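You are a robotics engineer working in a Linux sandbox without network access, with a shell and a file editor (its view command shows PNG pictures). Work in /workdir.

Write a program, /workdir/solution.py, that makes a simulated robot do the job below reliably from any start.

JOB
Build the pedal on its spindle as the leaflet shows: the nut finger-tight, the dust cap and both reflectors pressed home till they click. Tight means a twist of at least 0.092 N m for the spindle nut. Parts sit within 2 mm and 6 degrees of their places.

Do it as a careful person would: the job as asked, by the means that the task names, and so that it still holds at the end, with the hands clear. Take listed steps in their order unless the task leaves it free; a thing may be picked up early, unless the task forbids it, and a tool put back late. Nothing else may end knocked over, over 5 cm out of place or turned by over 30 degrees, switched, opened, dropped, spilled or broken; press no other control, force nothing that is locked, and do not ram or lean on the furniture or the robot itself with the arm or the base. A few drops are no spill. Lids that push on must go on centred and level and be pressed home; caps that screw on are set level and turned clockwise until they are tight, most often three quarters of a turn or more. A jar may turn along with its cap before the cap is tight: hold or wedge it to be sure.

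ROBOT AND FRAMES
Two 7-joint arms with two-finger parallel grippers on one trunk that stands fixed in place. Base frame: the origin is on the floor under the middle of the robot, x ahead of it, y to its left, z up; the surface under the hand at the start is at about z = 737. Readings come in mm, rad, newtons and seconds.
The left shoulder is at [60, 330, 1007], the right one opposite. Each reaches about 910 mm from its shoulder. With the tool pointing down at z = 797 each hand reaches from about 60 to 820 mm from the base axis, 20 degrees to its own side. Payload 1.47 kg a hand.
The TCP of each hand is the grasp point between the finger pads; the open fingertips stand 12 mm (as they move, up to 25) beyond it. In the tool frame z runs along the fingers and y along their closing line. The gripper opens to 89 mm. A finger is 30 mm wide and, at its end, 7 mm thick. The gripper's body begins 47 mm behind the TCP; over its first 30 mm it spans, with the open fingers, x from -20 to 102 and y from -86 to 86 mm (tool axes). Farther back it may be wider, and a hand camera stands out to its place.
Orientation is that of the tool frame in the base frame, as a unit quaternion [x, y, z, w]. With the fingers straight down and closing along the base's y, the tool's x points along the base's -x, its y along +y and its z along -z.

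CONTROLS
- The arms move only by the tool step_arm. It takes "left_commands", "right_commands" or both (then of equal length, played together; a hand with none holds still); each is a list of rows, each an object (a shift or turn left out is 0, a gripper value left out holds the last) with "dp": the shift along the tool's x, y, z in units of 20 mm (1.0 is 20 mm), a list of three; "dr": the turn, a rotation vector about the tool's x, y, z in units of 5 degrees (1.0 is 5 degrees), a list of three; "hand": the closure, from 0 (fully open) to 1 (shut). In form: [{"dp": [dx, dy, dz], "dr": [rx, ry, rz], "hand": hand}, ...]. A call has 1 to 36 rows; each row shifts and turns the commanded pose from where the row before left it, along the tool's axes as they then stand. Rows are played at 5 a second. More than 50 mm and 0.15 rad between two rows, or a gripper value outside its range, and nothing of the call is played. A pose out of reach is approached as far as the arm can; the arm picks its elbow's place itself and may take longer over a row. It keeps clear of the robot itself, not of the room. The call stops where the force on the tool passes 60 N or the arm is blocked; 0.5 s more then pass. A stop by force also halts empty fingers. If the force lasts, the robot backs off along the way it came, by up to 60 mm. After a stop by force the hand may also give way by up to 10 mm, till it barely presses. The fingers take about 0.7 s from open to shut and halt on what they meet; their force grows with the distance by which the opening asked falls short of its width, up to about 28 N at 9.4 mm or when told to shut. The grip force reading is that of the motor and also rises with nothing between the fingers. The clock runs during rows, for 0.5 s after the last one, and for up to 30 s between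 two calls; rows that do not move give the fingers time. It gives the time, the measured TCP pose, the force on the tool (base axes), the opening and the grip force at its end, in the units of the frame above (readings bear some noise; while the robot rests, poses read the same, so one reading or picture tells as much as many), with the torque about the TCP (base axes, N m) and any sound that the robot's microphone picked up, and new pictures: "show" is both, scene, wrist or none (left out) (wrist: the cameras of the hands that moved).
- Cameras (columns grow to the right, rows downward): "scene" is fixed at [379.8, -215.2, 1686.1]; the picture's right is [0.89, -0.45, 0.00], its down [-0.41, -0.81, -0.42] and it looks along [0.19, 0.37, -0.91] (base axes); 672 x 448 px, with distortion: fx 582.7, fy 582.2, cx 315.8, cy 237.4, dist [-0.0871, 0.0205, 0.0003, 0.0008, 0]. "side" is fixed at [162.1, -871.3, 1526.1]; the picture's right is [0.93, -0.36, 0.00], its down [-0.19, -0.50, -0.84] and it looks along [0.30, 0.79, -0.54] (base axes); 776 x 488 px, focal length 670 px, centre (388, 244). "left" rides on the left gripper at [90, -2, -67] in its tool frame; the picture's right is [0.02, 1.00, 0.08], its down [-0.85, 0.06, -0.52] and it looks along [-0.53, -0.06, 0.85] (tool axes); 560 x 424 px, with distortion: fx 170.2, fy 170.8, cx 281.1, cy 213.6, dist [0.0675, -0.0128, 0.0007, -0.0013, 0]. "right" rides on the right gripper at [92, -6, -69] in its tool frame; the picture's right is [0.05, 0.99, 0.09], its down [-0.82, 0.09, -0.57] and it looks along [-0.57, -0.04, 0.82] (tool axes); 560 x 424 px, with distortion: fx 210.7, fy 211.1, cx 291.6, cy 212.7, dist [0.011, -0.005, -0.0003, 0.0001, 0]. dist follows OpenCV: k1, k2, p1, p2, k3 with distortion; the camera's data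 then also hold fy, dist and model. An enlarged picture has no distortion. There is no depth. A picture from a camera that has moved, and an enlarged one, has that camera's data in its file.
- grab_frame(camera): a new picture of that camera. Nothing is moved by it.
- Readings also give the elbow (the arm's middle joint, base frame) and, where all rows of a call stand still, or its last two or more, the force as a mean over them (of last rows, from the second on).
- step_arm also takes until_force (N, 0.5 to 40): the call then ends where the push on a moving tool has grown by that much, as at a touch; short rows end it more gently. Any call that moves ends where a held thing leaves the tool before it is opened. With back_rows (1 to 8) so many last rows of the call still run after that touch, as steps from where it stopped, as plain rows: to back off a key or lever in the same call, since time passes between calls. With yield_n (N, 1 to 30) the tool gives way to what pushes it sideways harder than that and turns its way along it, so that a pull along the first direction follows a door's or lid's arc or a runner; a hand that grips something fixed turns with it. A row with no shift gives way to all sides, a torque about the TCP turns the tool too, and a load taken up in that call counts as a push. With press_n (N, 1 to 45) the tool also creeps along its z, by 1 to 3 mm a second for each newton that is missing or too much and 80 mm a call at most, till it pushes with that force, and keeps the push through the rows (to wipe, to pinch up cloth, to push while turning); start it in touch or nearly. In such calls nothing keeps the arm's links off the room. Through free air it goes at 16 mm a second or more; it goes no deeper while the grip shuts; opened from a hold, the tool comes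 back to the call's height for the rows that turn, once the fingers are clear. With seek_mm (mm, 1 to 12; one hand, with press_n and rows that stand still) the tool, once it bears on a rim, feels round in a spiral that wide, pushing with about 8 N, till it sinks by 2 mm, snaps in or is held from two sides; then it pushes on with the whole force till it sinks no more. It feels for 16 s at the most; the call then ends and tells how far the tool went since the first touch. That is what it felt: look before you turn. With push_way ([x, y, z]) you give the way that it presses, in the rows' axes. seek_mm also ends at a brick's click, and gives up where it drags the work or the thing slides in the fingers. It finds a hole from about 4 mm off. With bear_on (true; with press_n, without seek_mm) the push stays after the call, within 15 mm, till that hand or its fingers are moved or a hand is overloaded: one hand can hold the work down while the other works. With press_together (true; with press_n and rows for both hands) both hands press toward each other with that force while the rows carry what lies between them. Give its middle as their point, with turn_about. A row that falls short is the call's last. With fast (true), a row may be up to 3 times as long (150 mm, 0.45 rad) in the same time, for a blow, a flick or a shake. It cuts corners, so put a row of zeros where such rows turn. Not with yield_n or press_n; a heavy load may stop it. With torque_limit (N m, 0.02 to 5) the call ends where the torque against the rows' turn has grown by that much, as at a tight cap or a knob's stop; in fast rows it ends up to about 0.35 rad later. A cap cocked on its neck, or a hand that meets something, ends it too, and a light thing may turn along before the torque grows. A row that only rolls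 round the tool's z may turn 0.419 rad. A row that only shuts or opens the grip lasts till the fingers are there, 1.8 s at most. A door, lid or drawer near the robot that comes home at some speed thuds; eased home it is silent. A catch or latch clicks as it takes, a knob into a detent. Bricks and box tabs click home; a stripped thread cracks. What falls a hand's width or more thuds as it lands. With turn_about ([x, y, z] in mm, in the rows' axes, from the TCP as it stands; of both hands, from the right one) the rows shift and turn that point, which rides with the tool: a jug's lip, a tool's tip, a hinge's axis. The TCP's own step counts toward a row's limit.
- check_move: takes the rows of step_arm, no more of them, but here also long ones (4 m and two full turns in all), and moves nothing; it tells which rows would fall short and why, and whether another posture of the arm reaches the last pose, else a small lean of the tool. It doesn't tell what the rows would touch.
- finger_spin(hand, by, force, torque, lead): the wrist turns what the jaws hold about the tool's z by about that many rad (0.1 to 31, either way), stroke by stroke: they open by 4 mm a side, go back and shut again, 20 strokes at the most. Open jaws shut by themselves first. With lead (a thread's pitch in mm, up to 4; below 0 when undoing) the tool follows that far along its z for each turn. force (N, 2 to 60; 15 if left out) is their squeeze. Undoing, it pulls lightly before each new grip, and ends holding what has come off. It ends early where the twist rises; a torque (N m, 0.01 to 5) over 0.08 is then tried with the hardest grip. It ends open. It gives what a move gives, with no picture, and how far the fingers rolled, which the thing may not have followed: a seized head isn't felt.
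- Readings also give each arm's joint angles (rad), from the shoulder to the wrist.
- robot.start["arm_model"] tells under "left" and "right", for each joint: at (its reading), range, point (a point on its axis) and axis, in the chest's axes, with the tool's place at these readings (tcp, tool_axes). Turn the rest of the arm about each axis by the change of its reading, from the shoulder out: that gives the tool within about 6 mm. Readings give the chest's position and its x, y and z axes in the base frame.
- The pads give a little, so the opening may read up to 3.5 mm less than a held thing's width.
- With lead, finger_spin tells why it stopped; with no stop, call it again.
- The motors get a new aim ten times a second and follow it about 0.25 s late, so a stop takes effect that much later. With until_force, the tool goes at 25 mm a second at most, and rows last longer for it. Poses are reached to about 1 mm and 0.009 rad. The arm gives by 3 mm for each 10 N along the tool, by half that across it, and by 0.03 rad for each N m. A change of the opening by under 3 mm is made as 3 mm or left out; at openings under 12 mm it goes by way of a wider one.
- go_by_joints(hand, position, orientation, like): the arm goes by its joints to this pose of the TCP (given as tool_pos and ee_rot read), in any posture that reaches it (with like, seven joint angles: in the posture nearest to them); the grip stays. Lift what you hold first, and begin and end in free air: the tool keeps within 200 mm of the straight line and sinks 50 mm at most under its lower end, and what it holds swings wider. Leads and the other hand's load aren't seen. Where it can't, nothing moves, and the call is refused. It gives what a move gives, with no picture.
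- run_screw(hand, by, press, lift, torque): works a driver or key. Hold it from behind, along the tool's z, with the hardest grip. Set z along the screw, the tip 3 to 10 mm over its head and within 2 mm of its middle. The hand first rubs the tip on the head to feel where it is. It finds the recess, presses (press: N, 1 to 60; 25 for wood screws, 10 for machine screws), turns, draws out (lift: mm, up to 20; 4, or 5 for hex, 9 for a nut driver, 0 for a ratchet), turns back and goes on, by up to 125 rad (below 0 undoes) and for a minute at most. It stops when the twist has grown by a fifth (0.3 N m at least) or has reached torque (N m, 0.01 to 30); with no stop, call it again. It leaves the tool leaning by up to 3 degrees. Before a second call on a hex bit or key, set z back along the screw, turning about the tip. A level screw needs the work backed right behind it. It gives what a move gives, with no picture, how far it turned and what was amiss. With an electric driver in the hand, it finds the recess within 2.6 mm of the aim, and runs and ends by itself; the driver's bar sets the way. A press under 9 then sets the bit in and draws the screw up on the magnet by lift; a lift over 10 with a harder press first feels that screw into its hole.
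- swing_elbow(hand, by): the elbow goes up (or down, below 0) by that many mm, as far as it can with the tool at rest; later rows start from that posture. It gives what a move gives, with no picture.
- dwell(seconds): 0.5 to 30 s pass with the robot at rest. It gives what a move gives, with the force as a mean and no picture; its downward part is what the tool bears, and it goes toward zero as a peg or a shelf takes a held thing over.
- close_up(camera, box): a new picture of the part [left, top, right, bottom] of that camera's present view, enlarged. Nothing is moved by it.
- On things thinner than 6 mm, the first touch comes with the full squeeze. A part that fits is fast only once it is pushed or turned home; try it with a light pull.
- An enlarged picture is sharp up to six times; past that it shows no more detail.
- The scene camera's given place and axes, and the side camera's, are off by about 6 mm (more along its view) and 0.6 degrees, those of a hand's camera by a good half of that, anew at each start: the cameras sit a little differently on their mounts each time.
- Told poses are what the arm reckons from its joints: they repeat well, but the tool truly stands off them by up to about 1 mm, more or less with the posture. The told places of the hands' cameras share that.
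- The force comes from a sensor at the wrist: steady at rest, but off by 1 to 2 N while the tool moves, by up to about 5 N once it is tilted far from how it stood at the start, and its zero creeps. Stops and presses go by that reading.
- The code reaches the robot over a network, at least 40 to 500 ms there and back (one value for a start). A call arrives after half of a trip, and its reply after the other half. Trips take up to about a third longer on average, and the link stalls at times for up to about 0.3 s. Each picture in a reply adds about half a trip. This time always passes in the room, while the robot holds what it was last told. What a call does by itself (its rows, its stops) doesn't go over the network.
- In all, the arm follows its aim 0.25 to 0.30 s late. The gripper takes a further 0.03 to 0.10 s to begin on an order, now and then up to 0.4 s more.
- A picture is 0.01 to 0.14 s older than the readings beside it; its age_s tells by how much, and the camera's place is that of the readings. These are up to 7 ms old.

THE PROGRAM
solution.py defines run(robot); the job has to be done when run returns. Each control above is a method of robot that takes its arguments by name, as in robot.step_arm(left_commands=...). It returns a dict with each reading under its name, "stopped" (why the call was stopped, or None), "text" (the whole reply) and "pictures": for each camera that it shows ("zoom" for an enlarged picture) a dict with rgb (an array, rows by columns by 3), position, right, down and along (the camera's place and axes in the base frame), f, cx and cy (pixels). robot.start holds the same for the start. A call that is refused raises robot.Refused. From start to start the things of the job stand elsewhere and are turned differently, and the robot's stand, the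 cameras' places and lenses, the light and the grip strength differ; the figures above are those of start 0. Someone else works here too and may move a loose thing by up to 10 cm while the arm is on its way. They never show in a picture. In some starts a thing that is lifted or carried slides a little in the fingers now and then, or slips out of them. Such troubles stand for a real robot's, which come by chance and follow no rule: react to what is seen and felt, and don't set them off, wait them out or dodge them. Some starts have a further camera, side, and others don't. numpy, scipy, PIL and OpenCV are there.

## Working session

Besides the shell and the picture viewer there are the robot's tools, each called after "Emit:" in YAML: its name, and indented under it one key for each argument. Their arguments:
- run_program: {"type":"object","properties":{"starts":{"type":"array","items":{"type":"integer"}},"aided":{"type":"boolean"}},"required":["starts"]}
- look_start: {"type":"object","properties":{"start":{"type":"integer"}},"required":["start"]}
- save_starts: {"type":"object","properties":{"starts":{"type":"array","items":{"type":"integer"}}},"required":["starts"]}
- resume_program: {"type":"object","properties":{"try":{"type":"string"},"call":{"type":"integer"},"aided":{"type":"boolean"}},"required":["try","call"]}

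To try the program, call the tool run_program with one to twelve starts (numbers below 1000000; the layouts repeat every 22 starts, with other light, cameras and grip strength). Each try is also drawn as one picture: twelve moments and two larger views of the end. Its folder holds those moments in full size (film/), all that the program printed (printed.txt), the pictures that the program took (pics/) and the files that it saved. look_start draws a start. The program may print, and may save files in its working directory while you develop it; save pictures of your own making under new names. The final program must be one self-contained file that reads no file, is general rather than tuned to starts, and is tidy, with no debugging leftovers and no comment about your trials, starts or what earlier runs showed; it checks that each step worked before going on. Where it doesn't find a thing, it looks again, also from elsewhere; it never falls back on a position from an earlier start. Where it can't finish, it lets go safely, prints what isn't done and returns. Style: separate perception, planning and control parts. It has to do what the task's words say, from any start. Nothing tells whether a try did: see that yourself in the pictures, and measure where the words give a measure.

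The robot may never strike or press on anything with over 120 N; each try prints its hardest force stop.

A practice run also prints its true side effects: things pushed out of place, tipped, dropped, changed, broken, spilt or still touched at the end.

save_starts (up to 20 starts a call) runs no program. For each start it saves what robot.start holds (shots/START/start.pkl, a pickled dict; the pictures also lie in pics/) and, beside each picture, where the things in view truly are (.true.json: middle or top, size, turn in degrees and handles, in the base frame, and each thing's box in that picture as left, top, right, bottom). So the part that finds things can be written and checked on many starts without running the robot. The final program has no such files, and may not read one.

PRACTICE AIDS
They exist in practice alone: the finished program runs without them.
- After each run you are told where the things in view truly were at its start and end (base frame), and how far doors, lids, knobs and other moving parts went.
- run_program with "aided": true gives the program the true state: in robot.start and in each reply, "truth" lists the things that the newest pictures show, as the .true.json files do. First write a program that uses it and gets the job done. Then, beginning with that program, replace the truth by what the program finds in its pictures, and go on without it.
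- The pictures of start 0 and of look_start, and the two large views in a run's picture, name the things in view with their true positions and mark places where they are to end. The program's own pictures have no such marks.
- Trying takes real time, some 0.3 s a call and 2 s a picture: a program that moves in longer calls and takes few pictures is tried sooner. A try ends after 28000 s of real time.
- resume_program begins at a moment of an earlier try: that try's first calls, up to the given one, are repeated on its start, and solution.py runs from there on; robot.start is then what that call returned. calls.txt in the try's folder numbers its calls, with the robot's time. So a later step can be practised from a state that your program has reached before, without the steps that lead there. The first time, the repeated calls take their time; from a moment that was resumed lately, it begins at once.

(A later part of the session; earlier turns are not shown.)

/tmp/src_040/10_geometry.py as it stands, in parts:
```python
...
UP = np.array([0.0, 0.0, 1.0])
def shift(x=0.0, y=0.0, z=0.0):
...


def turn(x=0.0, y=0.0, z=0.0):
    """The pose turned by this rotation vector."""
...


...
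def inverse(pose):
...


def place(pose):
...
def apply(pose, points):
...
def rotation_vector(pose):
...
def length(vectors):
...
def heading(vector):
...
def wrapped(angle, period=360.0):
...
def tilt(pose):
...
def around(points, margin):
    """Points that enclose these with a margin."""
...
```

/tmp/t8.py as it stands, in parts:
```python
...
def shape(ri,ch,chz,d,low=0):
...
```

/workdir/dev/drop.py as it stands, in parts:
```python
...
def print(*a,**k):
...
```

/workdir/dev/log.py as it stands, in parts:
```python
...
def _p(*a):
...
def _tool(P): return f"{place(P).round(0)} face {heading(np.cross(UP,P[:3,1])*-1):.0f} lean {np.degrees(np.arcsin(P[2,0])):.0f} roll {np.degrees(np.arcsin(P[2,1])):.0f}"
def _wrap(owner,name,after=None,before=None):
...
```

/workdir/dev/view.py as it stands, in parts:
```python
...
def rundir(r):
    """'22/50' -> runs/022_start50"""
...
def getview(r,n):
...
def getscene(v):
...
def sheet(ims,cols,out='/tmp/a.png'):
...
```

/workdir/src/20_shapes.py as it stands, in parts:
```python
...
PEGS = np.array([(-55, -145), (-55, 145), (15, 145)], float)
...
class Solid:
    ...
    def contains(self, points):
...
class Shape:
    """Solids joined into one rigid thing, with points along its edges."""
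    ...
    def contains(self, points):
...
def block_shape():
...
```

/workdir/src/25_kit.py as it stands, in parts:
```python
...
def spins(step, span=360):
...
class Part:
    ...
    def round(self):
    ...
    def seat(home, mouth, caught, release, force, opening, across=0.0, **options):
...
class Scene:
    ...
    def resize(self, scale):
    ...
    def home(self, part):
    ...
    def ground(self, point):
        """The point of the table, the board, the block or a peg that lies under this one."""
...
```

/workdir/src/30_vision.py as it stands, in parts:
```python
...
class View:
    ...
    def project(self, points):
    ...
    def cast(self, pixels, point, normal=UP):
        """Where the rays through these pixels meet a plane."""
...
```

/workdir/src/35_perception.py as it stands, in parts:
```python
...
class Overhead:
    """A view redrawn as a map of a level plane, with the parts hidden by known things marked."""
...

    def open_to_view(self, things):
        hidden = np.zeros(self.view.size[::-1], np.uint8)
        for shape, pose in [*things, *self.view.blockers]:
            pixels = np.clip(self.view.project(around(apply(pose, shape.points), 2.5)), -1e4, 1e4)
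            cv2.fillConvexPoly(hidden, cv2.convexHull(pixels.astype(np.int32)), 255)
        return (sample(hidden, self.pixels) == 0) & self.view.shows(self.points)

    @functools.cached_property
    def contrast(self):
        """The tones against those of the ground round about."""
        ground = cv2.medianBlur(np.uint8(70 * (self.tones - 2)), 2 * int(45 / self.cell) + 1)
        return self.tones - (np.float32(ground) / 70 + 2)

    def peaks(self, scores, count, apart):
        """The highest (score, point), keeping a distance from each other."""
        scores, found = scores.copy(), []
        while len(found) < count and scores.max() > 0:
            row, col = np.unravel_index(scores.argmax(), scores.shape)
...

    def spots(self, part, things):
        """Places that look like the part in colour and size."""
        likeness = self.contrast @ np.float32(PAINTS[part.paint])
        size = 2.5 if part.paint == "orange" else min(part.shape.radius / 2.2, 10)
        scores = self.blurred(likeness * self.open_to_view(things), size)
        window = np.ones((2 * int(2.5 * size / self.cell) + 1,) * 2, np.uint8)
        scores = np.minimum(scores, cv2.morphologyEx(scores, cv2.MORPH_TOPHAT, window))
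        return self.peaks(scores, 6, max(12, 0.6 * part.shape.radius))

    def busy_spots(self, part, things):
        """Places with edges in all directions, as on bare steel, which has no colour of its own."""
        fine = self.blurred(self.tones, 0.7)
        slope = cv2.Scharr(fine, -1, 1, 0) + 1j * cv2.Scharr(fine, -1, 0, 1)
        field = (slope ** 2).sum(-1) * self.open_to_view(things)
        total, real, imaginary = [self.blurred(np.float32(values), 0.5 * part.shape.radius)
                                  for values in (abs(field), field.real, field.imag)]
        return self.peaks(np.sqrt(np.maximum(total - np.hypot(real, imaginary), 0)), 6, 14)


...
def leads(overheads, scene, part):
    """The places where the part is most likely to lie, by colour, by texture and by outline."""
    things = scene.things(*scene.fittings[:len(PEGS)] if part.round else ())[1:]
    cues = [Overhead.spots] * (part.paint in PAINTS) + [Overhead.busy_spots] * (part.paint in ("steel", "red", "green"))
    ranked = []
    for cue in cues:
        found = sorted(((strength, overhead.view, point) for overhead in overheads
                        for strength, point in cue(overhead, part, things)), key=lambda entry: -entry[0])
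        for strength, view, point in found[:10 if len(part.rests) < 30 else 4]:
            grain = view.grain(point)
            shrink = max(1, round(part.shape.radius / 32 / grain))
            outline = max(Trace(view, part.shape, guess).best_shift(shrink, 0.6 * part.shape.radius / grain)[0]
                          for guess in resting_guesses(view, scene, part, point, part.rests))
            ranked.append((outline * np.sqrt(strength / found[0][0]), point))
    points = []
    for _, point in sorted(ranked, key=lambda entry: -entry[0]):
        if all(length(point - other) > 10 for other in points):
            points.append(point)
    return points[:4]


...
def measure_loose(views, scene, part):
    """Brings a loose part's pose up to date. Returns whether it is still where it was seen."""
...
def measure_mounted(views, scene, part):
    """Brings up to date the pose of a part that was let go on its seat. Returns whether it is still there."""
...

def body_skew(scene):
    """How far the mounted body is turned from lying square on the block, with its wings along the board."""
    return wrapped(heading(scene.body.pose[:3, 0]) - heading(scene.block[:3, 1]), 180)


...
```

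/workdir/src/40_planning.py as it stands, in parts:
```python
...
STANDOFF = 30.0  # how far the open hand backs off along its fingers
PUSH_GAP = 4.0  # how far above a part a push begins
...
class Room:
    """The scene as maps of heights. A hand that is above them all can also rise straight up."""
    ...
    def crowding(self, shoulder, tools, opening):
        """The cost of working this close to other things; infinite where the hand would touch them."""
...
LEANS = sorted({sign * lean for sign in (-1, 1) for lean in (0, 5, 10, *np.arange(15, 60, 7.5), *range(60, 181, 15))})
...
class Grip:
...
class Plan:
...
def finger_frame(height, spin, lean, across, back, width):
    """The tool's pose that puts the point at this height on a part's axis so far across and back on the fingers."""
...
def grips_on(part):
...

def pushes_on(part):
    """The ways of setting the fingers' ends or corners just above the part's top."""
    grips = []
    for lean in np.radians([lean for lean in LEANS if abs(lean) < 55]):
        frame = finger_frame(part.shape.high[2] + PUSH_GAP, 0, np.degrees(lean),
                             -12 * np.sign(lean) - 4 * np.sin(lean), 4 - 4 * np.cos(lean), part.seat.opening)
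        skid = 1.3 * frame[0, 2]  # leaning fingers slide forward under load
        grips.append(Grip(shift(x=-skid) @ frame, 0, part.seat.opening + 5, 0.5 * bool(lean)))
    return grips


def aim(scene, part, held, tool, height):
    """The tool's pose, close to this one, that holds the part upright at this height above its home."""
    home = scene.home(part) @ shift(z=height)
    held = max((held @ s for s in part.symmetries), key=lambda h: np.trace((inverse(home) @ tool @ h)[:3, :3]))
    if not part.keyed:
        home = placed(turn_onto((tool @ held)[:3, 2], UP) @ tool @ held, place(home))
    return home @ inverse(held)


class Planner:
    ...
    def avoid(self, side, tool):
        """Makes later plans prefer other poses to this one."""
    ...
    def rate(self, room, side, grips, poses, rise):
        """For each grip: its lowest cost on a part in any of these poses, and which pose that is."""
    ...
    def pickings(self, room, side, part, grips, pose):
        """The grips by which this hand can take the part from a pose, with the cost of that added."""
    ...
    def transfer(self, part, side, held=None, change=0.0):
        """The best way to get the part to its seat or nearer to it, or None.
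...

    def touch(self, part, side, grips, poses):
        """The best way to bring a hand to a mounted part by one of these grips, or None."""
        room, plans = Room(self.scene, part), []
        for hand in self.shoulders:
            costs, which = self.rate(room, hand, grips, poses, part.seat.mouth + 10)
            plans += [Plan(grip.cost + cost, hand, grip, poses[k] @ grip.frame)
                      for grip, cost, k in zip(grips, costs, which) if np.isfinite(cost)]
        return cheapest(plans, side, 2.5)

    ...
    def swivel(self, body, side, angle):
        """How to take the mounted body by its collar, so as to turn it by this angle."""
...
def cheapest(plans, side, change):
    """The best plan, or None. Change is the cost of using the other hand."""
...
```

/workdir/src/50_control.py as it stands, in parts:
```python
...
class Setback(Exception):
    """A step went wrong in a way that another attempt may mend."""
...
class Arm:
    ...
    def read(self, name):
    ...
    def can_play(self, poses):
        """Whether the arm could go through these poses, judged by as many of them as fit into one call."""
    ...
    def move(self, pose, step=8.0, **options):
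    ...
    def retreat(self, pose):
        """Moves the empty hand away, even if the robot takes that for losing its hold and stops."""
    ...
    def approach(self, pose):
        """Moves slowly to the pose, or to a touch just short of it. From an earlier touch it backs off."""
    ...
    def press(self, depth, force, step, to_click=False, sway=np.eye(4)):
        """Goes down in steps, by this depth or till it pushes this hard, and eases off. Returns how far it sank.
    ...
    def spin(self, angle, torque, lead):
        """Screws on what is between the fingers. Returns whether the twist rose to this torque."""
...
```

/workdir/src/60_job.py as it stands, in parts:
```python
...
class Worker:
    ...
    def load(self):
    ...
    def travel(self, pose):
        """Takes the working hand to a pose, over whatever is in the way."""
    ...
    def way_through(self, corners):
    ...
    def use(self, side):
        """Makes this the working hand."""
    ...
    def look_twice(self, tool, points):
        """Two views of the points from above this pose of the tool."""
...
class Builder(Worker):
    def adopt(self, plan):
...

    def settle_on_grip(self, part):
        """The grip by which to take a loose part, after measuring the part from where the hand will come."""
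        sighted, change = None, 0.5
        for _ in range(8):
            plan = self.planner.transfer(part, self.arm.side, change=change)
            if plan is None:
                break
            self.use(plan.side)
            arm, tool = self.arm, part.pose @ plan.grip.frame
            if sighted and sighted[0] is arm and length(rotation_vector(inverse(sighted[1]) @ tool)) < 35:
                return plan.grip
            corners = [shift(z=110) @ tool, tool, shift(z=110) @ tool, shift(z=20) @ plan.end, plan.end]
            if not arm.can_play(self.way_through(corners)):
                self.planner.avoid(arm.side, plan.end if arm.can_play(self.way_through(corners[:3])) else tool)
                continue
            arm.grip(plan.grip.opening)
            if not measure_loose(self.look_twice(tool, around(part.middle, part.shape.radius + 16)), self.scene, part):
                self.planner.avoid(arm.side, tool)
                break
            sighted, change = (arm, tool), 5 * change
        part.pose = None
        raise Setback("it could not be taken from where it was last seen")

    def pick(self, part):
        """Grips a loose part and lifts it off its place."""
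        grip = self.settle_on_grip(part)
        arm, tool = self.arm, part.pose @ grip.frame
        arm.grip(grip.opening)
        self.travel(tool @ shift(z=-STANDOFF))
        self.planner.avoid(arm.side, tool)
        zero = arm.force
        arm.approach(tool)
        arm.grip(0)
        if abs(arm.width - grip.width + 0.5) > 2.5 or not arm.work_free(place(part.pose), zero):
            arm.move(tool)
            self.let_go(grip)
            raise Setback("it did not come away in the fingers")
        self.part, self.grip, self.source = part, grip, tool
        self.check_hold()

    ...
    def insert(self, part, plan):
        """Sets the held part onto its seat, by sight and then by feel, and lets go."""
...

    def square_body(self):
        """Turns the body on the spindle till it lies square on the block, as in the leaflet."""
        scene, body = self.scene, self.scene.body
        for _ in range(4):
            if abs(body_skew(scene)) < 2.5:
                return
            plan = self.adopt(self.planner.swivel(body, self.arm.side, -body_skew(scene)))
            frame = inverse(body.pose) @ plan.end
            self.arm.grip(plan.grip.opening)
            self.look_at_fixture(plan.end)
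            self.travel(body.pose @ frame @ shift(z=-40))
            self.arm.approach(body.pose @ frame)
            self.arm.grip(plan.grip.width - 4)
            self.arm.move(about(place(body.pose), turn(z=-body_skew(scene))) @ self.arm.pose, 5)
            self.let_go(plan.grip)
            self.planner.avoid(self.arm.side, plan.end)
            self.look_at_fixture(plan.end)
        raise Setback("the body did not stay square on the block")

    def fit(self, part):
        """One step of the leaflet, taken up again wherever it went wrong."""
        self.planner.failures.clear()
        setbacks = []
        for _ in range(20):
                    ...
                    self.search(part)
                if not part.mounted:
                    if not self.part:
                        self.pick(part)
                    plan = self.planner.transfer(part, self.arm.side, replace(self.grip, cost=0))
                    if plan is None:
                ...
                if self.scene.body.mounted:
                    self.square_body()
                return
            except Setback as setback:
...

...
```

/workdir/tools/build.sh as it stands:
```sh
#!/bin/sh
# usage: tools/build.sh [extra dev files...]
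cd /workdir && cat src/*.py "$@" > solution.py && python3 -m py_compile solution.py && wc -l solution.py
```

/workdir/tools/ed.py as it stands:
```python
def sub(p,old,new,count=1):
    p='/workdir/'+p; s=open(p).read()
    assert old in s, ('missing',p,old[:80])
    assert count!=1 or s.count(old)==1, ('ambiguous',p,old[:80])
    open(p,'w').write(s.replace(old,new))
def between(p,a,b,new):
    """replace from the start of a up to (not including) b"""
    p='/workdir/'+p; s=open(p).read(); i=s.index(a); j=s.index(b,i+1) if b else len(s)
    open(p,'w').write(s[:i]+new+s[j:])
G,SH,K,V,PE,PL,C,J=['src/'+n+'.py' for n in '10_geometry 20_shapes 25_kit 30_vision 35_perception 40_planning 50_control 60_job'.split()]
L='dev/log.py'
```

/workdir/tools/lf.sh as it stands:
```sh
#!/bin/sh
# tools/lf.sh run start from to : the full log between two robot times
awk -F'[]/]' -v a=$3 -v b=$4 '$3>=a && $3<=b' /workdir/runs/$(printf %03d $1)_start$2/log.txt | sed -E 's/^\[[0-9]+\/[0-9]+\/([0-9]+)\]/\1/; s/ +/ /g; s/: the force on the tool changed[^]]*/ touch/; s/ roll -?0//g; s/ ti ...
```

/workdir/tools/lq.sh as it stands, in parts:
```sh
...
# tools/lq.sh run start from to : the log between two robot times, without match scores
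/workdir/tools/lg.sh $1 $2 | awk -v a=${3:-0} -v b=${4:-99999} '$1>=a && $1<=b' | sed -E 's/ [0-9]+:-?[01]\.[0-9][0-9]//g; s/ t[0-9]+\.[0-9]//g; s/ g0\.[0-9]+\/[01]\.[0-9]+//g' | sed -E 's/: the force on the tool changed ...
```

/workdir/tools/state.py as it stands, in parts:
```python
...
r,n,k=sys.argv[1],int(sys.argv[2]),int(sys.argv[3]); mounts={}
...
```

```bash
cd /workdir && python3 - <<'EOF'
import sys
sys.path.insert(0,'/workdir/tools')
from ed import *
between(PL,'def pushes_on(part):','def aim(','''def fingertip_frames(opening):
    """The tool's poses that hold the fingers' ends, or their lowest corners, just above the origin."""
    return [finger_frame(PUSH_GAP, 0, np.degrees(lean), -12 * np.sign(lean) - 4 * np.sin(lean), 4 - 4 * np.cos(lean),
                         opening) for lean in np.radians([lean for lean in LEANS if abs(lean) < 55])]


def pushes_on(part):
    """The ways of pushing on the part's top. Leaning fingers start short of the middle, as they slide under load."""
    return [Grip(shift(-1.3 * frame[0, 2], 0, part.shape.high[2]) @ frame, 0, part.seat.opening + 5,
                 0.5 * (tilt(frame) < 179)) for frame in fingertip_frames(part.seat.opening)]


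def top_points(part):
    """The middle of a loose part's top, and some points toward its rim."""
    points = apply(part.pose, part.shape.points)
    top = points[points[:, 2] > points[:, 2].max() - 0.6]
    return [top.mean(0)] + [0.35 * top.mean(0) + 0.65 * top[np.argmax(top @ spin[:3, 0])] for spin in spins(45)]


def slides(scene, part):
    """The short ways along which a loose part can slide without meeting anything or falling off anything."""
    points, things = apply(part.pose, part.shape.points[::3]) + 2.5 * UP, scene.things(part.shape)

    def free(way):
        return (abs(scene.ground(part.middle + way)[2] - scene.ground(part.middle)[2]) < 1
                and not any(shape.contains(apply(inverse(pose), points + way)).any() for shape, pose in things))
    ways = [far * spin[:3, 0] for far in (14, 28) for spin in spins(30)]
    return [way for way in ways if all(free(share * way) for share in (0.3, 0.6, 0.9, 1.15))]


''')
sub(PL,'''    def touch(self, part, side, grips, poses):
''','''    def drag(self, part, side, change):
        """The best way to draw a loose part, under the shut fingers, to where it can be gripped; or None."""
        room, goals, plans = Room(self.scene, part), [], []
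        for way in slides(self.scene, part):
            pose = shift(*way) @ part.pose
            grips = [grip for hand in self.shoulders for grip in self.pickings(room, hand, part, grips_on(part), pose)]
            nearness = 40 - length(place(pose) - place(self.scene.block)) / 10
            goals.append((min([grip.cost for grip in grips], default=nearness), way))
        tips = [Grip(shift(y=aside) @ frame, 0, 0, abs(aside) / 3)
                for frame in fingertip_frames(0) for aside in (0, -4.5, 4.5)]
        for (hand, shoulder), point in itertools.product(self.shoulders.items(), top_points(part)):
            poses = [shift(*point) @ spin for spin in spins(15)]
            costs, which = self.rate(room, hand, tips, [shift(z=-PUSH_GAP) @ pose for pose in poses], 60)
            cost, tool = min(((tip.cost + cost + length((point - part.middle)[:2]) / 2, poses[k] @ tip.frame)
                              for tip, cost, k in zip(tips, costs, which)), key=lambda entry: entry[0])
            for onward, way in goals:
                path = np.array([shift(*share * way - PUSH_GAP * UP) @ tool for share in np.linspace(0, 1, 8)])
                plans.append(Plan(cost + onward + room.crowding(shoulder, path, 0).mean(), hand,
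                                  Grip(inverse(part.pose) @ tool, 0, 0, 0), shift(*way) @ tool))
        return cheapest([plan for plan in plans if np.isfinite(plan.cost)], side, change)

    def touch(self, part, side, grips, poses):
''')
sub(PE,'''def body_skew(scene):
    """How far the mounted body is turned from lying square on the block, with its wings along the board."""
    return wrapped(heading(scene.body.pose[:3, 0]) - heading(scene.block[:3, 1]), 180)
''','''def body_skew(scene, way):
    """How far the mounted body is turned from facing this way with a broad side."""
    return wrapped(heading(scene.body.pose[:3, 1]) - heading(way), 180)
''')
between(J,'''    def settle_on_grip(self, part):''','''        arm.grip(grip.opening)
        self.travel(tool @ shift(z=-STANDOFF))''','''    def way_to_fetch(self, part, change):
        """A plan for taking a loose part, or else for dragging it into the open; or None."""
        scene, planner = self.scene, self.planner
        plan, outward = planner.transfer(part, self.arm.side, change=change), part.middle - place(scene.block)
        if plan is None and scene.body.seated and length(outward) < 75 and abs(body_skew(scene, outward)) > 20:
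            self.turn_body(outward)  # its wings are in the way
            plan = planner.transfer(part, self.arm.side, change=change)
        return plan or planner.drag(part, self.arm.side, change)

    def settle_on_plan(self, part):
        """How to fetch a loose part, after measuring it from where the hand will come."""
        sighted, change = None, 0.5
        for _ in range(8):
            plan = self.way_to_fetch(part, change)
            if plan is None:
                break
            self.use(plan.side)
            arm, tool = self.arm, part.pose @ plan.grip.frame
            if sighted and sighted[0] is arm and length(rotation_vector(inverse(sighted[1]) @ tool)) < 35:
                return plan
            corners = [shift(z=110) @ tool, tool, shift(z=110) @ tool, shift(z=20) @ plan.end, plan.end]
            if not arm.can_play(self.way_through(corners)):
                self.planner.avoid(arm.side, plan.end if arm.can_play(self.way_through(corners[:3])) else tool)
                continue
            arm.grip(plan.grip.opening)
            if not measure_loose(self.look_twice(tool, around(part.middle, part.shape.radius + 16)), self.scene, part):
                self.planner.avoid(arm.side, tool)
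                break
            sighted, change = (arm, tool), 5 * change
        part.pose = None
        raise Setback("it could not be taken from where it was last seen")

    def drag(self, part, plan):
        """Sets the shut fingers lightly on a loose part and draws it along."""
        arm, tool = self.arm, part.pose @ plan.grip.frame
        slide = plan.end @ inverse(tool)
        arm.grip(0)
        self.travel(shift(z=15) @ tool)
        self.planner.avoid(arm.side, tool)
        arm.approach(tool)
        arm.press(PUSH_GAP + 3, 2, 1.8)
        arm.move(shift(z=-3) @ arm.pose)
        arm.move(slide @ arm.pose, 2, until_force=5)
        arm.retreat(shift(z=20) @ arm.pose)
        part.pose = slide @ part.pose

    def pick(self, part, plan):
        """Grips a loose part and lifts it off its place."""
        arm, grip, tool = self.arm, plan.grip, part.pose @ plan.grip.frame
''')
between(J,'''    def square_body(self):''','''            frame = inverse(body.pose)''','''    def turn_body(self, way):
        """Turns the body on the spindle till a broad side of it faces this way."""
        scene, body = self.scene, self.scene.body
        for _ in range(4):
            if abs(body_skew(scene, way)) < 2.5:
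                return
            plan = self.adopt(self.planner.swivel(body, self.arm.side, -body_skew(scene, way)))
''')
sub(J,'turn(z=-body_skew(scene))) @','turn(z=-body_skew(scene, way))) @')
sub(J,'"the body did not stay square on the block"','"the body did not stay as it was turned"')
between(J,'''                if not part.mounted:
                    if not self.part:''','''                    plan = self.planner.transfer(part, self.arm.side, replace''','''                if not part.mounted and not self.part:
                    plan = self.settle_on_plan(part)
                    if not plan.grip.width:
                        self.drag(part, plan)
                        continue
                    self.pick(part, plan)
                if not part.mounted:
''')
sub(J,'''                    self.square_body()
''','''                    self.turn_body(self.scene.block[:3, 0])  # square on the block, as in the leaflet
''')
EOF
cat >> dev/log.py <<'EOF'
_wrap(Planner,'drag',lambda r,s,part,*a:_p('DRAGPLAN',part.name,None if r is None else f"{r.side} cost {r.cost:.1f} {_tool(part.pose@r.grip.frame)} way {place(r.end)-place(part.pose@r.grip.frame)}"))
EOF
tools/lf.sh 47 190 801 900 | cut -c1-170 | head -30; cat tools/state.py; grep -n " 80[0-3]\.[0-9]* s\|80[0-3]\.[0-9] " runs/047_start190/calls.txt | head
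```

```text
801 reply right ['stopped in row 7 (right hand): the held thing left the tool; the commanded pose is now the measured one'] [627. -25. 914.] face -156 lean -0 w 0.0 F [-0
801 SETBACK the nut is not in the fingers
813 track [628.12 -25.52 756.15] yaw 9.3 [628.67 -25.21 756.15] yaw 8.9 v80:0.87 v80:0.51
813 recognise nut [744.4 165.69 760.06] -> 0.43 [736.68 170.07 762.55] yaw 7.8 tilt 90.0 v85:0.38 v85:0.46 v85:0.53 v85:0.52 
813 recognise nut [512. 135.29 760.06] -> 0.41 [518.44 135.78 762.22] yaw 8.7 tilt 90.0 v86:0.37 v86:0.44 v86:0.47 v86:0.46 
813 recognise nut [750.8 -92.31 760.06] -> 0.4 [745.59 -99.29 762.34] yaw 119.4 tilt 90.0 v87:0.37 v87:0.45 v87:0.39 v87:0.56 
813 recognise nut [739.6 178.49 760.06] -> 0.31 [735.77 171.6 762.5 ] yaw 16.9 tilt 90.0 v88:0.25 v88:0.33 v88:0.30 v88:0.31 
832 track [626.16 -26.34 756.15] yaw 8.9 [626.96 -25.45 756.15] yaw 8.8 v89:0.95 v89:0.52
832 recognise nut [ 564. -211.51 760.06] -> 0.4 [ 567.73 -206.31 762.59] yaw 7.0 tilt 90.0 v94:0.42 v94:0.43 v94:0.41 v94:0.47 
832 recognise nut [ 794. -174.71 760.06] -> 0.43 [ 786.83 -171.51 762.32] yaw 11.5 tilt 90.0 v95:0.55 v95:0.45 v95:0.35 v95:0.32 
832 recognise nut [512.8 125.69 760.06] -> 0.35 [510.57 116.12 762.29] yaw 98.0 tilt 90.0 v96:0.36 v96:0.37 v96:0.43 v96:0.41 
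832 recognise nut [ 735.6 -178.71 760.06] -> 0.31 [ 737.29 -179.9 762.25] yaw 4.6 tilt 90.0 v97:0.32 v97:0.33 v97:0.28 v97:0.27 
847 track [625.52 -26.08 756.15] yaw 8.8 [626.62 -25.38 756.15] yaw 8.8 v98:0.93 v98:0.42
847 recognise nut [510.4 129.69 760.06] -> 0.4 [508.17 123.64 762.64] yaw 98.1 tilt 90.0 v103:0.49 v103:0.43 v103:0.42 v103:0.42 
847 recognise nut [ 564.8 -209.91 760.06] -> 0.38 [ 558.93 -203.19 762.41] yaw 99.8 tilt 90.0 v104:0.45 v104:0.41 v104:0.53 v104:0.48 
847 recognise nut [754.8 -97.11 760.06] -> 0.51 [746.32 -97.47 763.12] yaw -175.9 tilt 90.0 v105:0.53 v105:0.54 v105:0.43 v105:0.62 
847 recognise nut [ 594.4 -152.31 760.06] -> 0.25 [ 590.33 -156.55 769.61] yaw 23.8 tilt 90.0 v106:0.27 v106:0.28 v106:0.41 v106:0.47 
863 track [625.73 -24.09 756.15] yaw 8.5 [626.55 -25.46 756.15] yaw 9.0 v107:0.84 v107:0.48
863 recognise nut [749.2 -93.91 760.06] -> 0.59 [740.2 -99.94 761.91] yaw 101.3 tilt 61.1 v112:0.23 v112:0.49 v112:0.56 v112:0.64 
863 recognise nut [ 756.4 -137.91 760.06] -> 0.61 [ 763.21 -129.57 762.39] yaw 108.8 tilt 90.0 v113:0.51 v113:0.80 
863 recognise nut [742.8 165.69 760.06] -> 0.42 [736.11 176.7 762.31] yaw 8.6 tilt 90.0 v114:0.47 v114:0.46 v114:0.39 v114:0.35 
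863 recognise nut [512.8 129.69 760.06] -> 0.48 [521.83 143.21 762.48] yaw 7.7 tilt 90.0 v115:0.48 v115:0.52 v115:0.47 v115:0.45 
863 transfer nut None
863 SETBACK it could not be taken from where it was last seen
880 track [625.64 -26.44 756.15] yaw 8.8 [626.57 -25.78 756.15] yaw 8.8 v116:0.91 v116:0.47
880 recognise nut [ 795.6 -174.89 760.06] -> 0.39 [ 788.74 -169.81 762.33] yaw 8.6 tilt 90.0 v121:0.42 v121:0.42 v121:0.39 v121:0.37 
880 recognise nut [ 565.6 -210.09 760.06] -> 0.42 [ 569.78 -203.83 762.78] yaw 8.9 tilt 90.0 v122:0.47 v122:0.45 v122:0.45 v122:0.39 
880 recognise nut [ 596. -154.09 760.06] -> 0.22 [ 598.75 -165.71 763.54] yaw 16.4 v123:0.55 v123:0.67 v123:0.44 v123:0.41 
880 recognise nut [610. 137.51 760.06] -> 0.2 [613.92 134.67 762.23] yaw 100.4 tilt 90.0 v124:0.20 v124:0.21 v124:0.31 v124:0.30 
895 track [625.44 -25.21 756.15] yaw 8.7 [626.32 -25.81 756.15] yaw 8.7 v125:0.92 v125:0.58
"""tools/state.py run/start view seated_count [side]: writes dev/_state.py, which restores the scene as it was at that view"""
import sys
exec(open('/workdir/dev/view.py').read().split("if __name__")[0])
r,n,k=sys.argv[1],int(sys.argv[2]),int(sys.argv[3]); mounts={}
for i in range(1,len(glob.glob(rundir(r)+'/v*.pkl'))+1):
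    d=pickle.load(open(f'{rundir(r)}/v{i:03d}.pkl','rb')); mounts[d['side']]=(inverse(d['tool'])@d['pose']).tolist()
    if i==n: s=d['scene']; side=d['side']
l=lambda p:None if p is None else p.tolist()
open('/workdir/dev/_state.py','w').write(f'''
def _restore(robot):
    b=Builder(robot); A=lambda p:None if p is None else np.array(p)
    b.scene=sc=Scene(A({l(s['block'])}),{s['scale']}); sc.leaflet=A({l(s['leaflet'])}); sc.board=A({l(s.get('board',s['block']))})
    for i,(p,(pose,m)) in enumerate(zip(sc.parts,{[(l(p),m) for p,m in s['parts']]})):
        p.pose=A(pose); p.mounted=m; p.seated=p.locked=i<{k}
    for side,m in {mounts}.items(): b.cameras[side].mount=A(m); b.cameras[side].calibrated=True
    b.planner=Planner(sc,{{side:arm.shoulder for side,arm in b.arms.items()}}); b.arm=b.arms[{side!r}]
    return b
def run(robot):
    b=_restore(_Spy(robot))
    try:
        for p in b.scene.parts[{k}:{sys.argv[4] if len(sys.argv)>4 else 8}]: b.fit(p); print(p.name,'fitted')
    except Setback as e: print('stopped',e)
    b.withdraw()
''')
578:578 801.1 s step_arm
579:579 803.4 s step_arm
```

```bash
cd /workdir && python3 - <<'EOF'
import sys
sys.path.insert(0,'/workdir/tools')
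from ed import *
sub(PE,'''    @functools.cached_property
    def contrast(self):
''','''    def open_ground(self, scene, part):
        """Where the part might show: on the table, the board, the block's top, or a peg if it is round."""
        pegs = scene.fittings[:len(PEGS)] if part.round else ()
        slab, *spindle = scene.block_shape.solids
        local = apply(inverse(scene.block), self.view.cast(self.pixels, apply(scene.block, slab.span[1] * UP)))
        on_top = abs(local).max(-1) < 48 * scene.scale
        others = scene.things(scene.block_shape, *pegs)[1:] + [(Shape(spindle), scene.block)]
        return self.open_to_view(others) & (on_top | self.open_to_view([(Shape([slab]), scene.block)]))

    @functools.cached_property
    def contrast(self):
''')
sub(PE,'def spots(self, part, things):','def spots(self, part, ground):')
sub(PE,'likeness * self.open_to_view(things), size)','likeness * ground, size)')
sub(PE,'def busy_spots(self, part, things):','def busy_spots(self, part, ground):')
sub(PE,'.sum(-1) * self.open_to_view(things)','.sum(-1) * ground')
sub(PE,'''    things = scene.things(*scene.fittings[:len(PEGS)] if part.round else ())[1:]
''','''    grounds = [overhead.open_ground(scene, part) for overhead in overheads]
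''')
sub(PE,'''point) for overhead in overheads
                        for strength, point in cue(overhead, part, things))''','''point) for overhead, ground in zip(overheads, grounds)
                        for strength, point in cue(overhead, part, ground))''')
EOF
cat > /tmp/l.py <<'EOF'
exec(open('/workdir/dev/view.py').read().split("if __name__")[0])
ims=[]; T=np.array([609,-11,785.])
for n in range(80,140,9):
    sc=getscene(getview('47/190',n+1)); m=sc.board[1,3]
    ov=[Overhead(getview('47/190',n+1+i),(a,b),(a+320,b+430),sc.table+15,.8) for i,(a,b) in enumerate(itertools.product((320,610),(m-410,m-20)))]
    t=time.time(); L=leads(ov,sc,sc.parts[4]); v=ov[0].view; p=v.cast(v.project(T),UP*(sc.table+15))
    print(n,round(time.time()-t,1),[round(length(x-p)) for x in L],[ [(round(s,2),round(length(x-p))) for s,x in o.busy_spots(sc.parts[4],o.open_ground(sc,sc.parts[4]))[:3]] for o in ov])
    v=getview('47/190',n); c=v.project(T).astype(int); im=np.pad(v.rgb,((60,60),(60,60),(0,0)))[c[1]:c[1]+120,c[0]:c[0]+120]; ims.append(cv2.resize(im.astype(np.uint8),(360,360),interpolation=cv2.INTER_CUBIC))
sheet(ims,4)
EOF
python3 /tmp/l.py; cat dev/reccheck.py; ls dev
```

```text
80 1.0 [3, 234, 191, 11] [[(11.79, 2), (3.13, 11), (1.9, 183)], [(11.88, 3), (3.33, 11), (3.18, 191)], [(15.78, 3), (3.13, 153), (2.64, 11)], [(12.95, 4), (3.66, 234), (2.44, 10)]]
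89 1.0 [4, 225, 257, 154] [[(3.7, 225), (1.4, 65), (1.19, 92)], [(8.45, 4), (2.65, 154), (2.33, 9)], [(3.03, 257), (1.52, 193), (1.5, 172)], [(3.91, 5), (2.54, 201), (1.94, 9)]]
98 1.0 [1, 175, 207, 14] [[(9.05, 2), (3.26, 207), (1.69, 16)], [(10.2, 1), (3.93, 175), (2.95, 14)], [(9.44, 2), (2.83, 239), (2.0, 162)], [(10.29, 1), (3.09, 14), (3.08, 213)]]
107 1.1 [163, 193, 232, 175] [[(2.17, 189), (1.01, 128), (0.98, 173)], [(2.69, 175), (1.52, 48), (1.46, 34)], [(3.76, 163), (3.09, 193), (2.25, 243)], [(3.81, 232), (1.39, 196), (1.36, 87)]]
116 1.0 [258, 214, 45, 154] [[(3.45, 214), (1.67, 65), (1.45, 154)], [(2.47, 155), (1.3, 137), (1.13, 132)], [(2.99, 258), (1.63, 65), (1.6, 210)], [(2.89, 214), (1.75, 45), (1.42, 147)]]
125 1.0 [3, 173, 242, 162] [[(7.98, 3), (2.36, 198), (1.34, 137)], [(7.36, 4), (2.97, 173), (1.54, 47)], [(2.87, 162), (2.67, 242), (1.65, 195)], [(3.39, 222), (1.41, 57), (1.37, 69)]]
134 1.0 [3, 162, 251, 153] [[(3.19, 213), (1.91, 153), (1.89, 5)], [(9.48, 3), (2.72, 162), (1.34, 44)], [(2.9, 251), (1.52, 188), (1.36, 216)], [(3.02, 211), (1.41, 140), (1.39, 172)]]
"""dev/reccheck.py RUN/START...: replays every recognise call, with the visible share and whether it was right"""
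exec(open('/workdir/dev/view.py').read().split("if __name__")[0])
import re
from multiprocessing import Pool
def one(r):
    L=open(rundir(r)+'/log.txt').read().split('\n'); out=[]
    for i,l in enumerate(L):
        m=re.search(r'recognise ([a-z ]+) \[(.*?)\] -> (\S+) \[(.*?)\].*? v(\d+):',l)
        if not m: continue
        name=m.group(1); v=getview(r,int(m.group(5))); sc=getscene(v); part=next(p for p in sc.parts if p.name==name)
        pt=np.array(m.group(2).split(),float); s,pose=recognise(v,sc,part,pt); mid=apply(pose,part.shape.middle)
        key='reflector' if 'refl' in name else name
        good=[np.array(x.split(),float) for x in re.findall(r'loose [a-z ]*'+key+r' True \[(.*?)\]','\n'.join(L))]
        d=min([length((g-mid)[:2]) for g in good]+[999])
        share=Trace(v,part.shape,pose,sc.things(part.shape)[1:]).weights.sum()/max(Trace(v,part.shape,pose).weights.sum(),1e-6)
        out.append((name,r,v.n,float(m.group(3)),round(s,2),round(share,2),round(d),round(tilt(pose))))
    return out
if __name__=='__main__':
    R=sum(Pool(os.cpu_count()).map(one,sys.argv[1:]),[]); pickle.dump(R,open('/tmp/rec.pkl','wb'))
_probe.py
_state.py
base.py
dead.py
dead2.py
drop.py
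e1.py
e2.py
e3.py
e4.py
e5.py
e6.py
e7.py
fixcheck.py
heldcheck.py
heldstat.py
log.py
m0.py
m1.py
m2.py
m3.py
m4.py
m5.py
m6.py
meas.py
odd.py
off.py
only_survey.py
plancheck.py
reccheck.py
t1.py
t_elbow.py
t_flip.py
t_green.py
t_hard.py
t_probe.py
t_reach.py
t_twist.py
view.py
```

View /tmp/a.png

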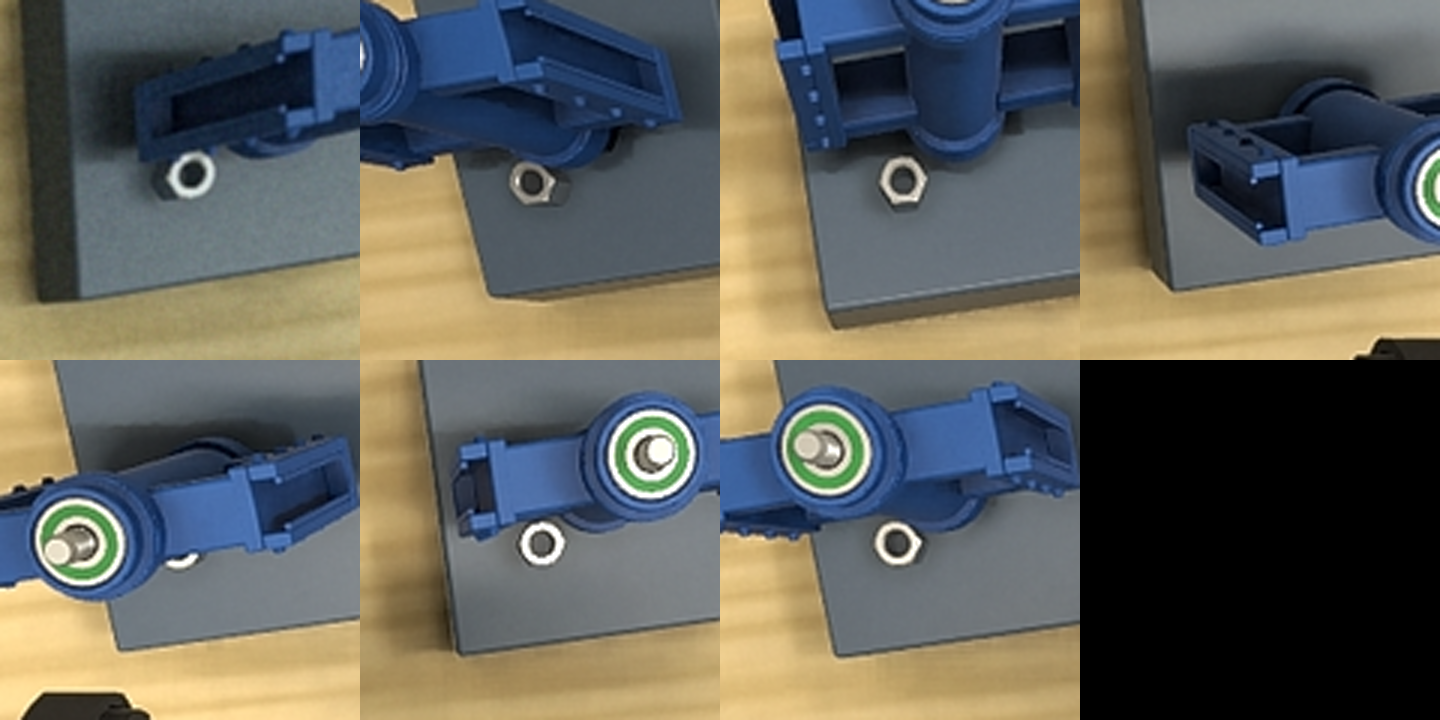

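```bash
cd /workdir && cat > dev/emptycheck.py <<'EOF'
# scores of measure_mounted on empty seats (part still held) against those logged for filled ones
exec(open('/workdir/dev/view.py').read().split("if __name__")[0])
from multiprocessing import Pool
_m=measure; LOG=[]
def measure(*a,**k):
    r=_m(*a,**k); LOG.append(r[0]); return r
def job(r):
    out=[]; done=set()
    for l in open(rundir(r)+'/log.txt'):
        if ' fixture True' in l:
            ns=sorted(set(map(int,re.findall(r'v(\d+):',l))))[-2:]; vs=[getview(r,n) for n in ns]
            if not vs[0].d['held'] or vs[0].d['held'][0] in done|{'body'}: continue
            name,frame=vs[0].d['held']; done.add(name); sc=getscene(getview(r,ns[1]+1)); part=next(p for p in sc.parts if p.name==name)
            for v in vs: v.blockers.append((part.shape,v.tool@inverse(frame)))
            part.pose=sc.home(part)@shift(z=part.seat.mouth+7); LOG.clear(); ok=measure_mounted(vs,sc,part)
            out.append((name,round(max(LOG),2),bool(ok)))
    return out
if __name__=='__main__':
    with Pool(2) as p: R=sum(p.map(job,sys.argv[1:]),[])
    for n in dict.fromkeys(r[0] for r in R):
        real=sorted(max(map(float,re.findall(r'=(-?[01]\.\d+)',l))) for f in glob.glob('runs/04[0147]*/log.txt') for l in open(f) if f'mounted {n} True' in l)
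        print(n,'empty',' '.join(f"{s}{'!'*ok}" for _,s,ok in sorted(r for r in R if r[0]==n)),'| filled',real[:6],np.median(real))
EOF
time python3 dev/emptycheck.py 47/187 47/188 47/189 47/191 47/192 47/194 47/198 47/199
```

```text
seal empty 0.24 0.31 0.36 0.37 0.45 0.46 0.48 0.51 | filled [0.65, 0.67, 0.67, 0.7, 0.71, 0.71] 0.8
red bearing empty 0.53 0.59 0.61 0.63 0.65 0.67 0.69 0.69 | filled [0.79, 0.83, 0.84, 0.87, 0.87, 0.88] 0.93
green bearing empty 0.27 0.38 0.41 0.48 0.49 0.53 0.53! 0.65! | filled [0.69, 0.72, 0.74, 0.74, 0.75, 0.76] 0.85
nut empty 0.17 0.23 0.37! 0.42 0.43 0.54 0.63 0.84 | filled [0.49, 0.52, 0.53, 0.53, 0.53, 0.54] 0.64
dust cap empty 0.22 0.25 0.27 0.31 0.32 0.35 0.38 0.41 | filled [0.75, 0.77, 0.77, 0.77, 0.77, 0.77] 0.83
first reflector empty 0.04 0.09 0.14 0.15 0.26 0.28 0.29 0.33! | filled [0.48, 0.54, 0.56, 0.58, 0.62, 0.62] 0.83
second reflector empty 0.05 0.09 0.11 0.14 0.14 0.17 0.21 0.29 | filled [0.46, 0.51, 0.53, 0.58, 0.62, 0.63] 0.745
real	1m38.055s
user	3m1.601s
sys	0m0.799s
```

```bash
cd /workdir && python3 - <<'EOF'
import sys
sys.path.insert(0,'/workdir/tools')
from ed import *
sub(J,'''            part.pose = None
            raise Setback(f"the {part.name} is not in the fingers")
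''','''            pose = self.arm.pose @ inverse(self.grip.frame)
            part.mounted = length((pose - self.scene.home(part))[:2, 3]) < 4  # its seat is then the first place to look
            part.pose = pose if part.mounted else None
            raise Setback(f"the {part.name} is not in the fingers")
''')
EOF
python3 tools/state.py 47/190 80 4 5 && tools/build.sh dev/log.py dev/_state.py
```

```text
2417 solution.py
```

Emit:
resume_program:
  try: "047_start190"
  call: 578

```text
start 190: the program ran to its end; ended at 1451 s after 370 calls; force stops 0; side effects: none; picture: runs/050_start190/film.png
truly, at the start (base frame, mm): pedal seal middle [553.0, 97.0, 762.0], turned -69.0 degrees; red sealed bearing middle [620.0, 108.0, 763.0], turned -71.0 degrees; pedal body middle [660.0, 202.0, 780.0], turned 178.0 degrees; green sealed bearing middle [595.0, -167.0, 764.0], turned -96.0 degrees; spindle nut middle [659.0, -232.0, 746.0], turned 76.0 degrees; dust cap middle [787.0, 27.0, 752.0], turned 96.0 degrees; pedal reflector middle [715.0, -99.0, 777.0], turned 116.0 degrees; pedal reflector middle [764.0, -129.0, 777.0], turned 111.0 degrees; spindle block middle [624.0, -27.0, 814.0], turned -81.0 degrees; pedal board middle [652.0, -23.0, 754.0], turned -81.0 degrees
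truly, at the end (base frame, mm): pedal seal middle [626.0, -26.0, 792.0], turned -81.0 degrees; red sealed bearing middle [627.0, -25.0, 796.0], turned -110.0 degrees; pedal body middle [627.0, -25.0, 829.0], turned 52.0 degrees; green sealed bearing middle [627.0, -25.0, 863.0], turned -9.0 degrees; spindle nut middle [607.0, -17.0, 782.0], turned -96.0 degrees; dust cap middle [787.0, 27.0, 752.0], turned 96.0 degrees; pedal reflector middle [716.0, -99.0, 777.0], turned 116.0 degrees; pedal reflector middle [765.0, -128.0, 777.0], turned 111.0 degrees
nut: it could not be taken from where it was last seen
nut: it could not be taken from where it was last seen
nut: it could not be taken from where it was last seen
nut: it could not be taken from where it was last seen
nut: it could not be taken from where it was last seen
nut: it could not be taken from where it was last seen
nut: it could not be taken from where it was last seen
nut: it could not be taken from where it was last seen
stopped the nut could not be fitted
```

```bash
cd /workdir && tools/lf.sh 50 190 0 1200 | grep -v track | cut -c1-190 | head -56
```

```text
809 recognise nut [812.4 -78.31 760.06] -> 0.42 [818.26 -85.37 751.12] yaw 140.5 tilt 90.0 v6:0.51 v6:0.45 
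809 recognise nut [ 571.2 -120.71 760.06] -> 0.29 [ 565.67 -109.66 762.39] yaw 86.1 tilt 90.0 v7:0.31 v7:0.31 
809 recognise nut [ 513.6 -184.71 760.06] -> 0.26 [ 503.54 -181.16 751.25] yaw 68.4 tilt 90.0 v8:0.27 v8:0.29 
809 recognise nut [ 563.2 -131.91 760.06] -> 0.2 [ 564.19 -128.21 762.47] yaw 85.4 tilt 90.0 v9:0.28 v9:0.21 
829 recognise nut [607.2 0.89 760.06] -> 0.79 [608.79 -10.23 781.1 ] yaw 36.2 v15:0.82 v15:0.81 
829 transfer nut None
829 touch body right cost 1.1 w 29 end [627. -24. 879.] face -123 lean -0 h None foot [ 0. -0. 85.28]
850 fixture True [626.49 -25.18 756.83] yaw 8.9 body [0. 0. 0.] yaw -88.8 v16:0.63 v17:0.78 =0.70 t0.2 v16:0.70 v17:0.75 =0.69 t0.0 g0.921/0.921
872 fixture True [626.66 -25.24 756.67] yaw 8.8 body [0. 0. 0.] yaw -137.2 v18:0.51 v19:0.82 =0.56 t0.3 v18:0.50 v19:0.81 =0.56 t0.3 v18:0.26 v19:0.41 =0.37 t0.1 v18:0.74 v19:0.78 =0.76 t0.2
872 transfer nut None
872 DRAGPLAN nut left cost 20.0 [600. 0. 820.] face 90 lean 52 way [-24.25 14. 0. ]
901 loose nut True [609.69 -10.26 784.53] [609.69 -10.26 780.37] yaw 36.6 table 744.5 v20:0.82 v21:0.87 =0.83 t0.4 
901 transfer nut None
901 DRAGPLAN nut left cost 20.0 [601. 0. 818.] face 90 lean 52 way [-24.25 14. 0. ]
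919 press [7. 2. 1.8] 4.7 4.5:2 4.7:5(-1,1) 5.0:1 w 0.0
925 transfer nut right cost 4.2 w 12 pick [577. 7. 806.] face -23 lean -5 end [636. -28. 901.] face 159 lean -5 h 6.9 foot [-6.62 0. 26.51]
949 loose nut False [585.44 3.74 784.53] [585.44 3.74 780.37] yaw 36.6 table 744.5 v22:0.44 v23:0.23 =0.03 t0.9 
949 SETBACK it could not be taken from where it was last seen
966 recognise nut [610. -27.84 759.46] -> 0.74 [603.93 -10.9 786.44] yaw 78.1 tilt 90.0 v29:0.77 v29:0.76 
966 transfer nut None
966 DRAGPLAN nut left cost 30.7 [602. -0. 822.] face 90 lean 52 way [-24.25 14. 0. ]
987 loose nut True [607.45 -9.83 786.72] [603.4 -8.82 786.72] yaw 75.9 tilt 90.0 table 744.6 v30:0.66 v31:0.85 =0.61 t94.4 v30:0.67 v31:0.84 =0.59 t94.6 
987 transfer nut None
987 DRAGPLAN nut None
987 SETBACK it could not be taken from where it was last seen
1006 recognise nut [ 564.8 -210.33 759.64] -> 0.4 [ 567.77 -205.46 762.25] yaw 8.0 tilt 90.0 v37:0.40 v37:0.42 v37:0.39 v37:0.38 
1006 recognise nut [ 794.8 -173.53 759.64] -> 0.44 [ 787.46 -169.68 761.87] yaw 12.5 tilt 90.0 v38:0.52 v38:0.46 v38:0.38 v38:0.38 
1006 recognise nut [512. 127.67 759.64] -> 0.42 [509.85 118.03 761.78] yaw 98.4 tilt 90.0 v39:0.46 v39:0.45 v39:0.44 v39:0.49 
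1006 recognise nut [ 736.4 -176.73 759.64] -> 0.3 [ 737.95 -178.33 761.72] yaw 2.3 tilt 90.0 v40:0.32 v40:0.32 v40:0.31 v40:0.31 
1021 recognise nut [618. -9.53 759.64] -> 0.64 [603.01 -8.93 786.57] yaw 77.8 tilt 90.0 v46:0.68 v46:0.67 v46:0.50 v46:0.56 
1021 recognise nut [511.2 130.47 759.64] -> 0.4 [508.11 124.98 762.17] yaw 98.0 tilt 90.0 v47:0.50 v47:0.43 v47:0.48 v47:0.43 
1021 recognise nut [ 565.2 -208.33 759.64] -> 0.4 [ 559.71 -202.53 761.89] yaw 100.4 tilt 90.0 v48:0.48 v48:0.43 v48:0.53 v48:0.51 
1021 recognise nut [755.6 -94.73 759.64] -> 0.46 [748.07 -94.8 761.92] yaw 12.3 tilt 90.0 v49:0.51 v49:0.52 v49:0.53 v49:0.54 
1021 transfer nut None
1021 DRAGPLAN nut left cost 30.4 [601. 2. 822.] face 90 lean 52 way [-24.25 14. 0. ]
1052 loose nut True [607.46 -10.32 786.06] [603.42 -9.31 786.06] yaw 76.1 tilt 90.0 table 744.0 v50:0.67 v51:0.86 =0.61 t94.2 v50:0.67 v51:0.85 =0.62 t93.8 
1052 transfer nut None
1052 DRAGPLAN nut left cost 30.7 [601. 1. 822.] face 90 lean 52 way [-24.25 14. 0. ]
1068 press [7. 2. 1.8] 4.0 4.0:2(0,1) 3.9:1 w 0.0
1074 transfer nut right cost 38.1 w 13 pick [578. 4. 810.] face 166 lean 30 roll -2 end [ 477. -155. 774.] face 120 lean 30 h None foot [-10.79 -0. 21.51]
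1099 loose nut False [583.22 3.68 786.06] [579.17 4.69 786.06] yaw 76.1 tilt 90.0 table 744.0 v52:0.28 v53:0.29 =-0.03 t92.6 
1099 SETBACK it could not be taken from where it was last seen
1107 recognise nut [600.6 -21. 759.01] -> 0.78 [608.32 -10.88 779.92] yaw 42.5 v59:0.86 v59:0.88 
1107 transfer nut None
1107 DRAGPLAN nut left cost 25.3 [600. -1. 818.] face 90 lean 52 way [-24.25 14. 0. ]
1139 loose nut True [609. -11.58 783.89] [609. -11.58 779.73] yaw 47.7 table 743.8 v60:0.73 v61:0.83 =0.62 t1.5 v60:0.69 v61:0.82 =0.64 t2.9 
1139 transfer nut None
1139 DRAGPLAN nut left cost 23.4 [603. 1. 818.] face 90 lean 53 way [-24.25 14. 0. ]
1157 press [7. 2. 1.8] 3.7 3.7:3 3.7:2(-1,0) w 0.0
1163 transfer nut right cost 4.9 w 12 pick [579. 20. 804.] face -72 lean -15 end [639. -41. 899.] face 129 lean -15 h 6.9 foot [-11.87 0. 27.88]
1186 loose nut False [584.75 2.42 783.89] [584.75 2.42 779.73] yaw 47.7 table 743.8 v62:0.13 v63:0.29 =0.22 t3.0 
1186 SETBACK it could not be taken from where it was last seen
1199 recognise nut [ 796.2 -172.99 758.82] -> 0.39 [ 789.58 -168.34 761. ] yaw 9.2 tilt 90.0 v69:0.43 v69:0.43 v69:0.38 v69:0.39 
1199 recognise nut [ 566.2 -208.99 758.82] -> 0.37 [ 570.37 -203.04 760.9 ] yaw 9.1 tilt 90.0 v70:0.41 v70:0.41 v70:0.48 v70:0.41 
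1199 recognise nut [820.2 234.61 758.82] -> 0.41 [825.9 238.44 750.21] yaw 134.0 tilt 90.0 v71:0.45 v71:0.45 v71:0.43 v71:0.38 
1199 recognise nut [512.6 128.21 758.82] -> 0.22 [518.09 124.47 761.47] yaw 10.7 tilt 90.0 v72:0.24 v72:0.22 v72:0.35 v72:0.37 
```

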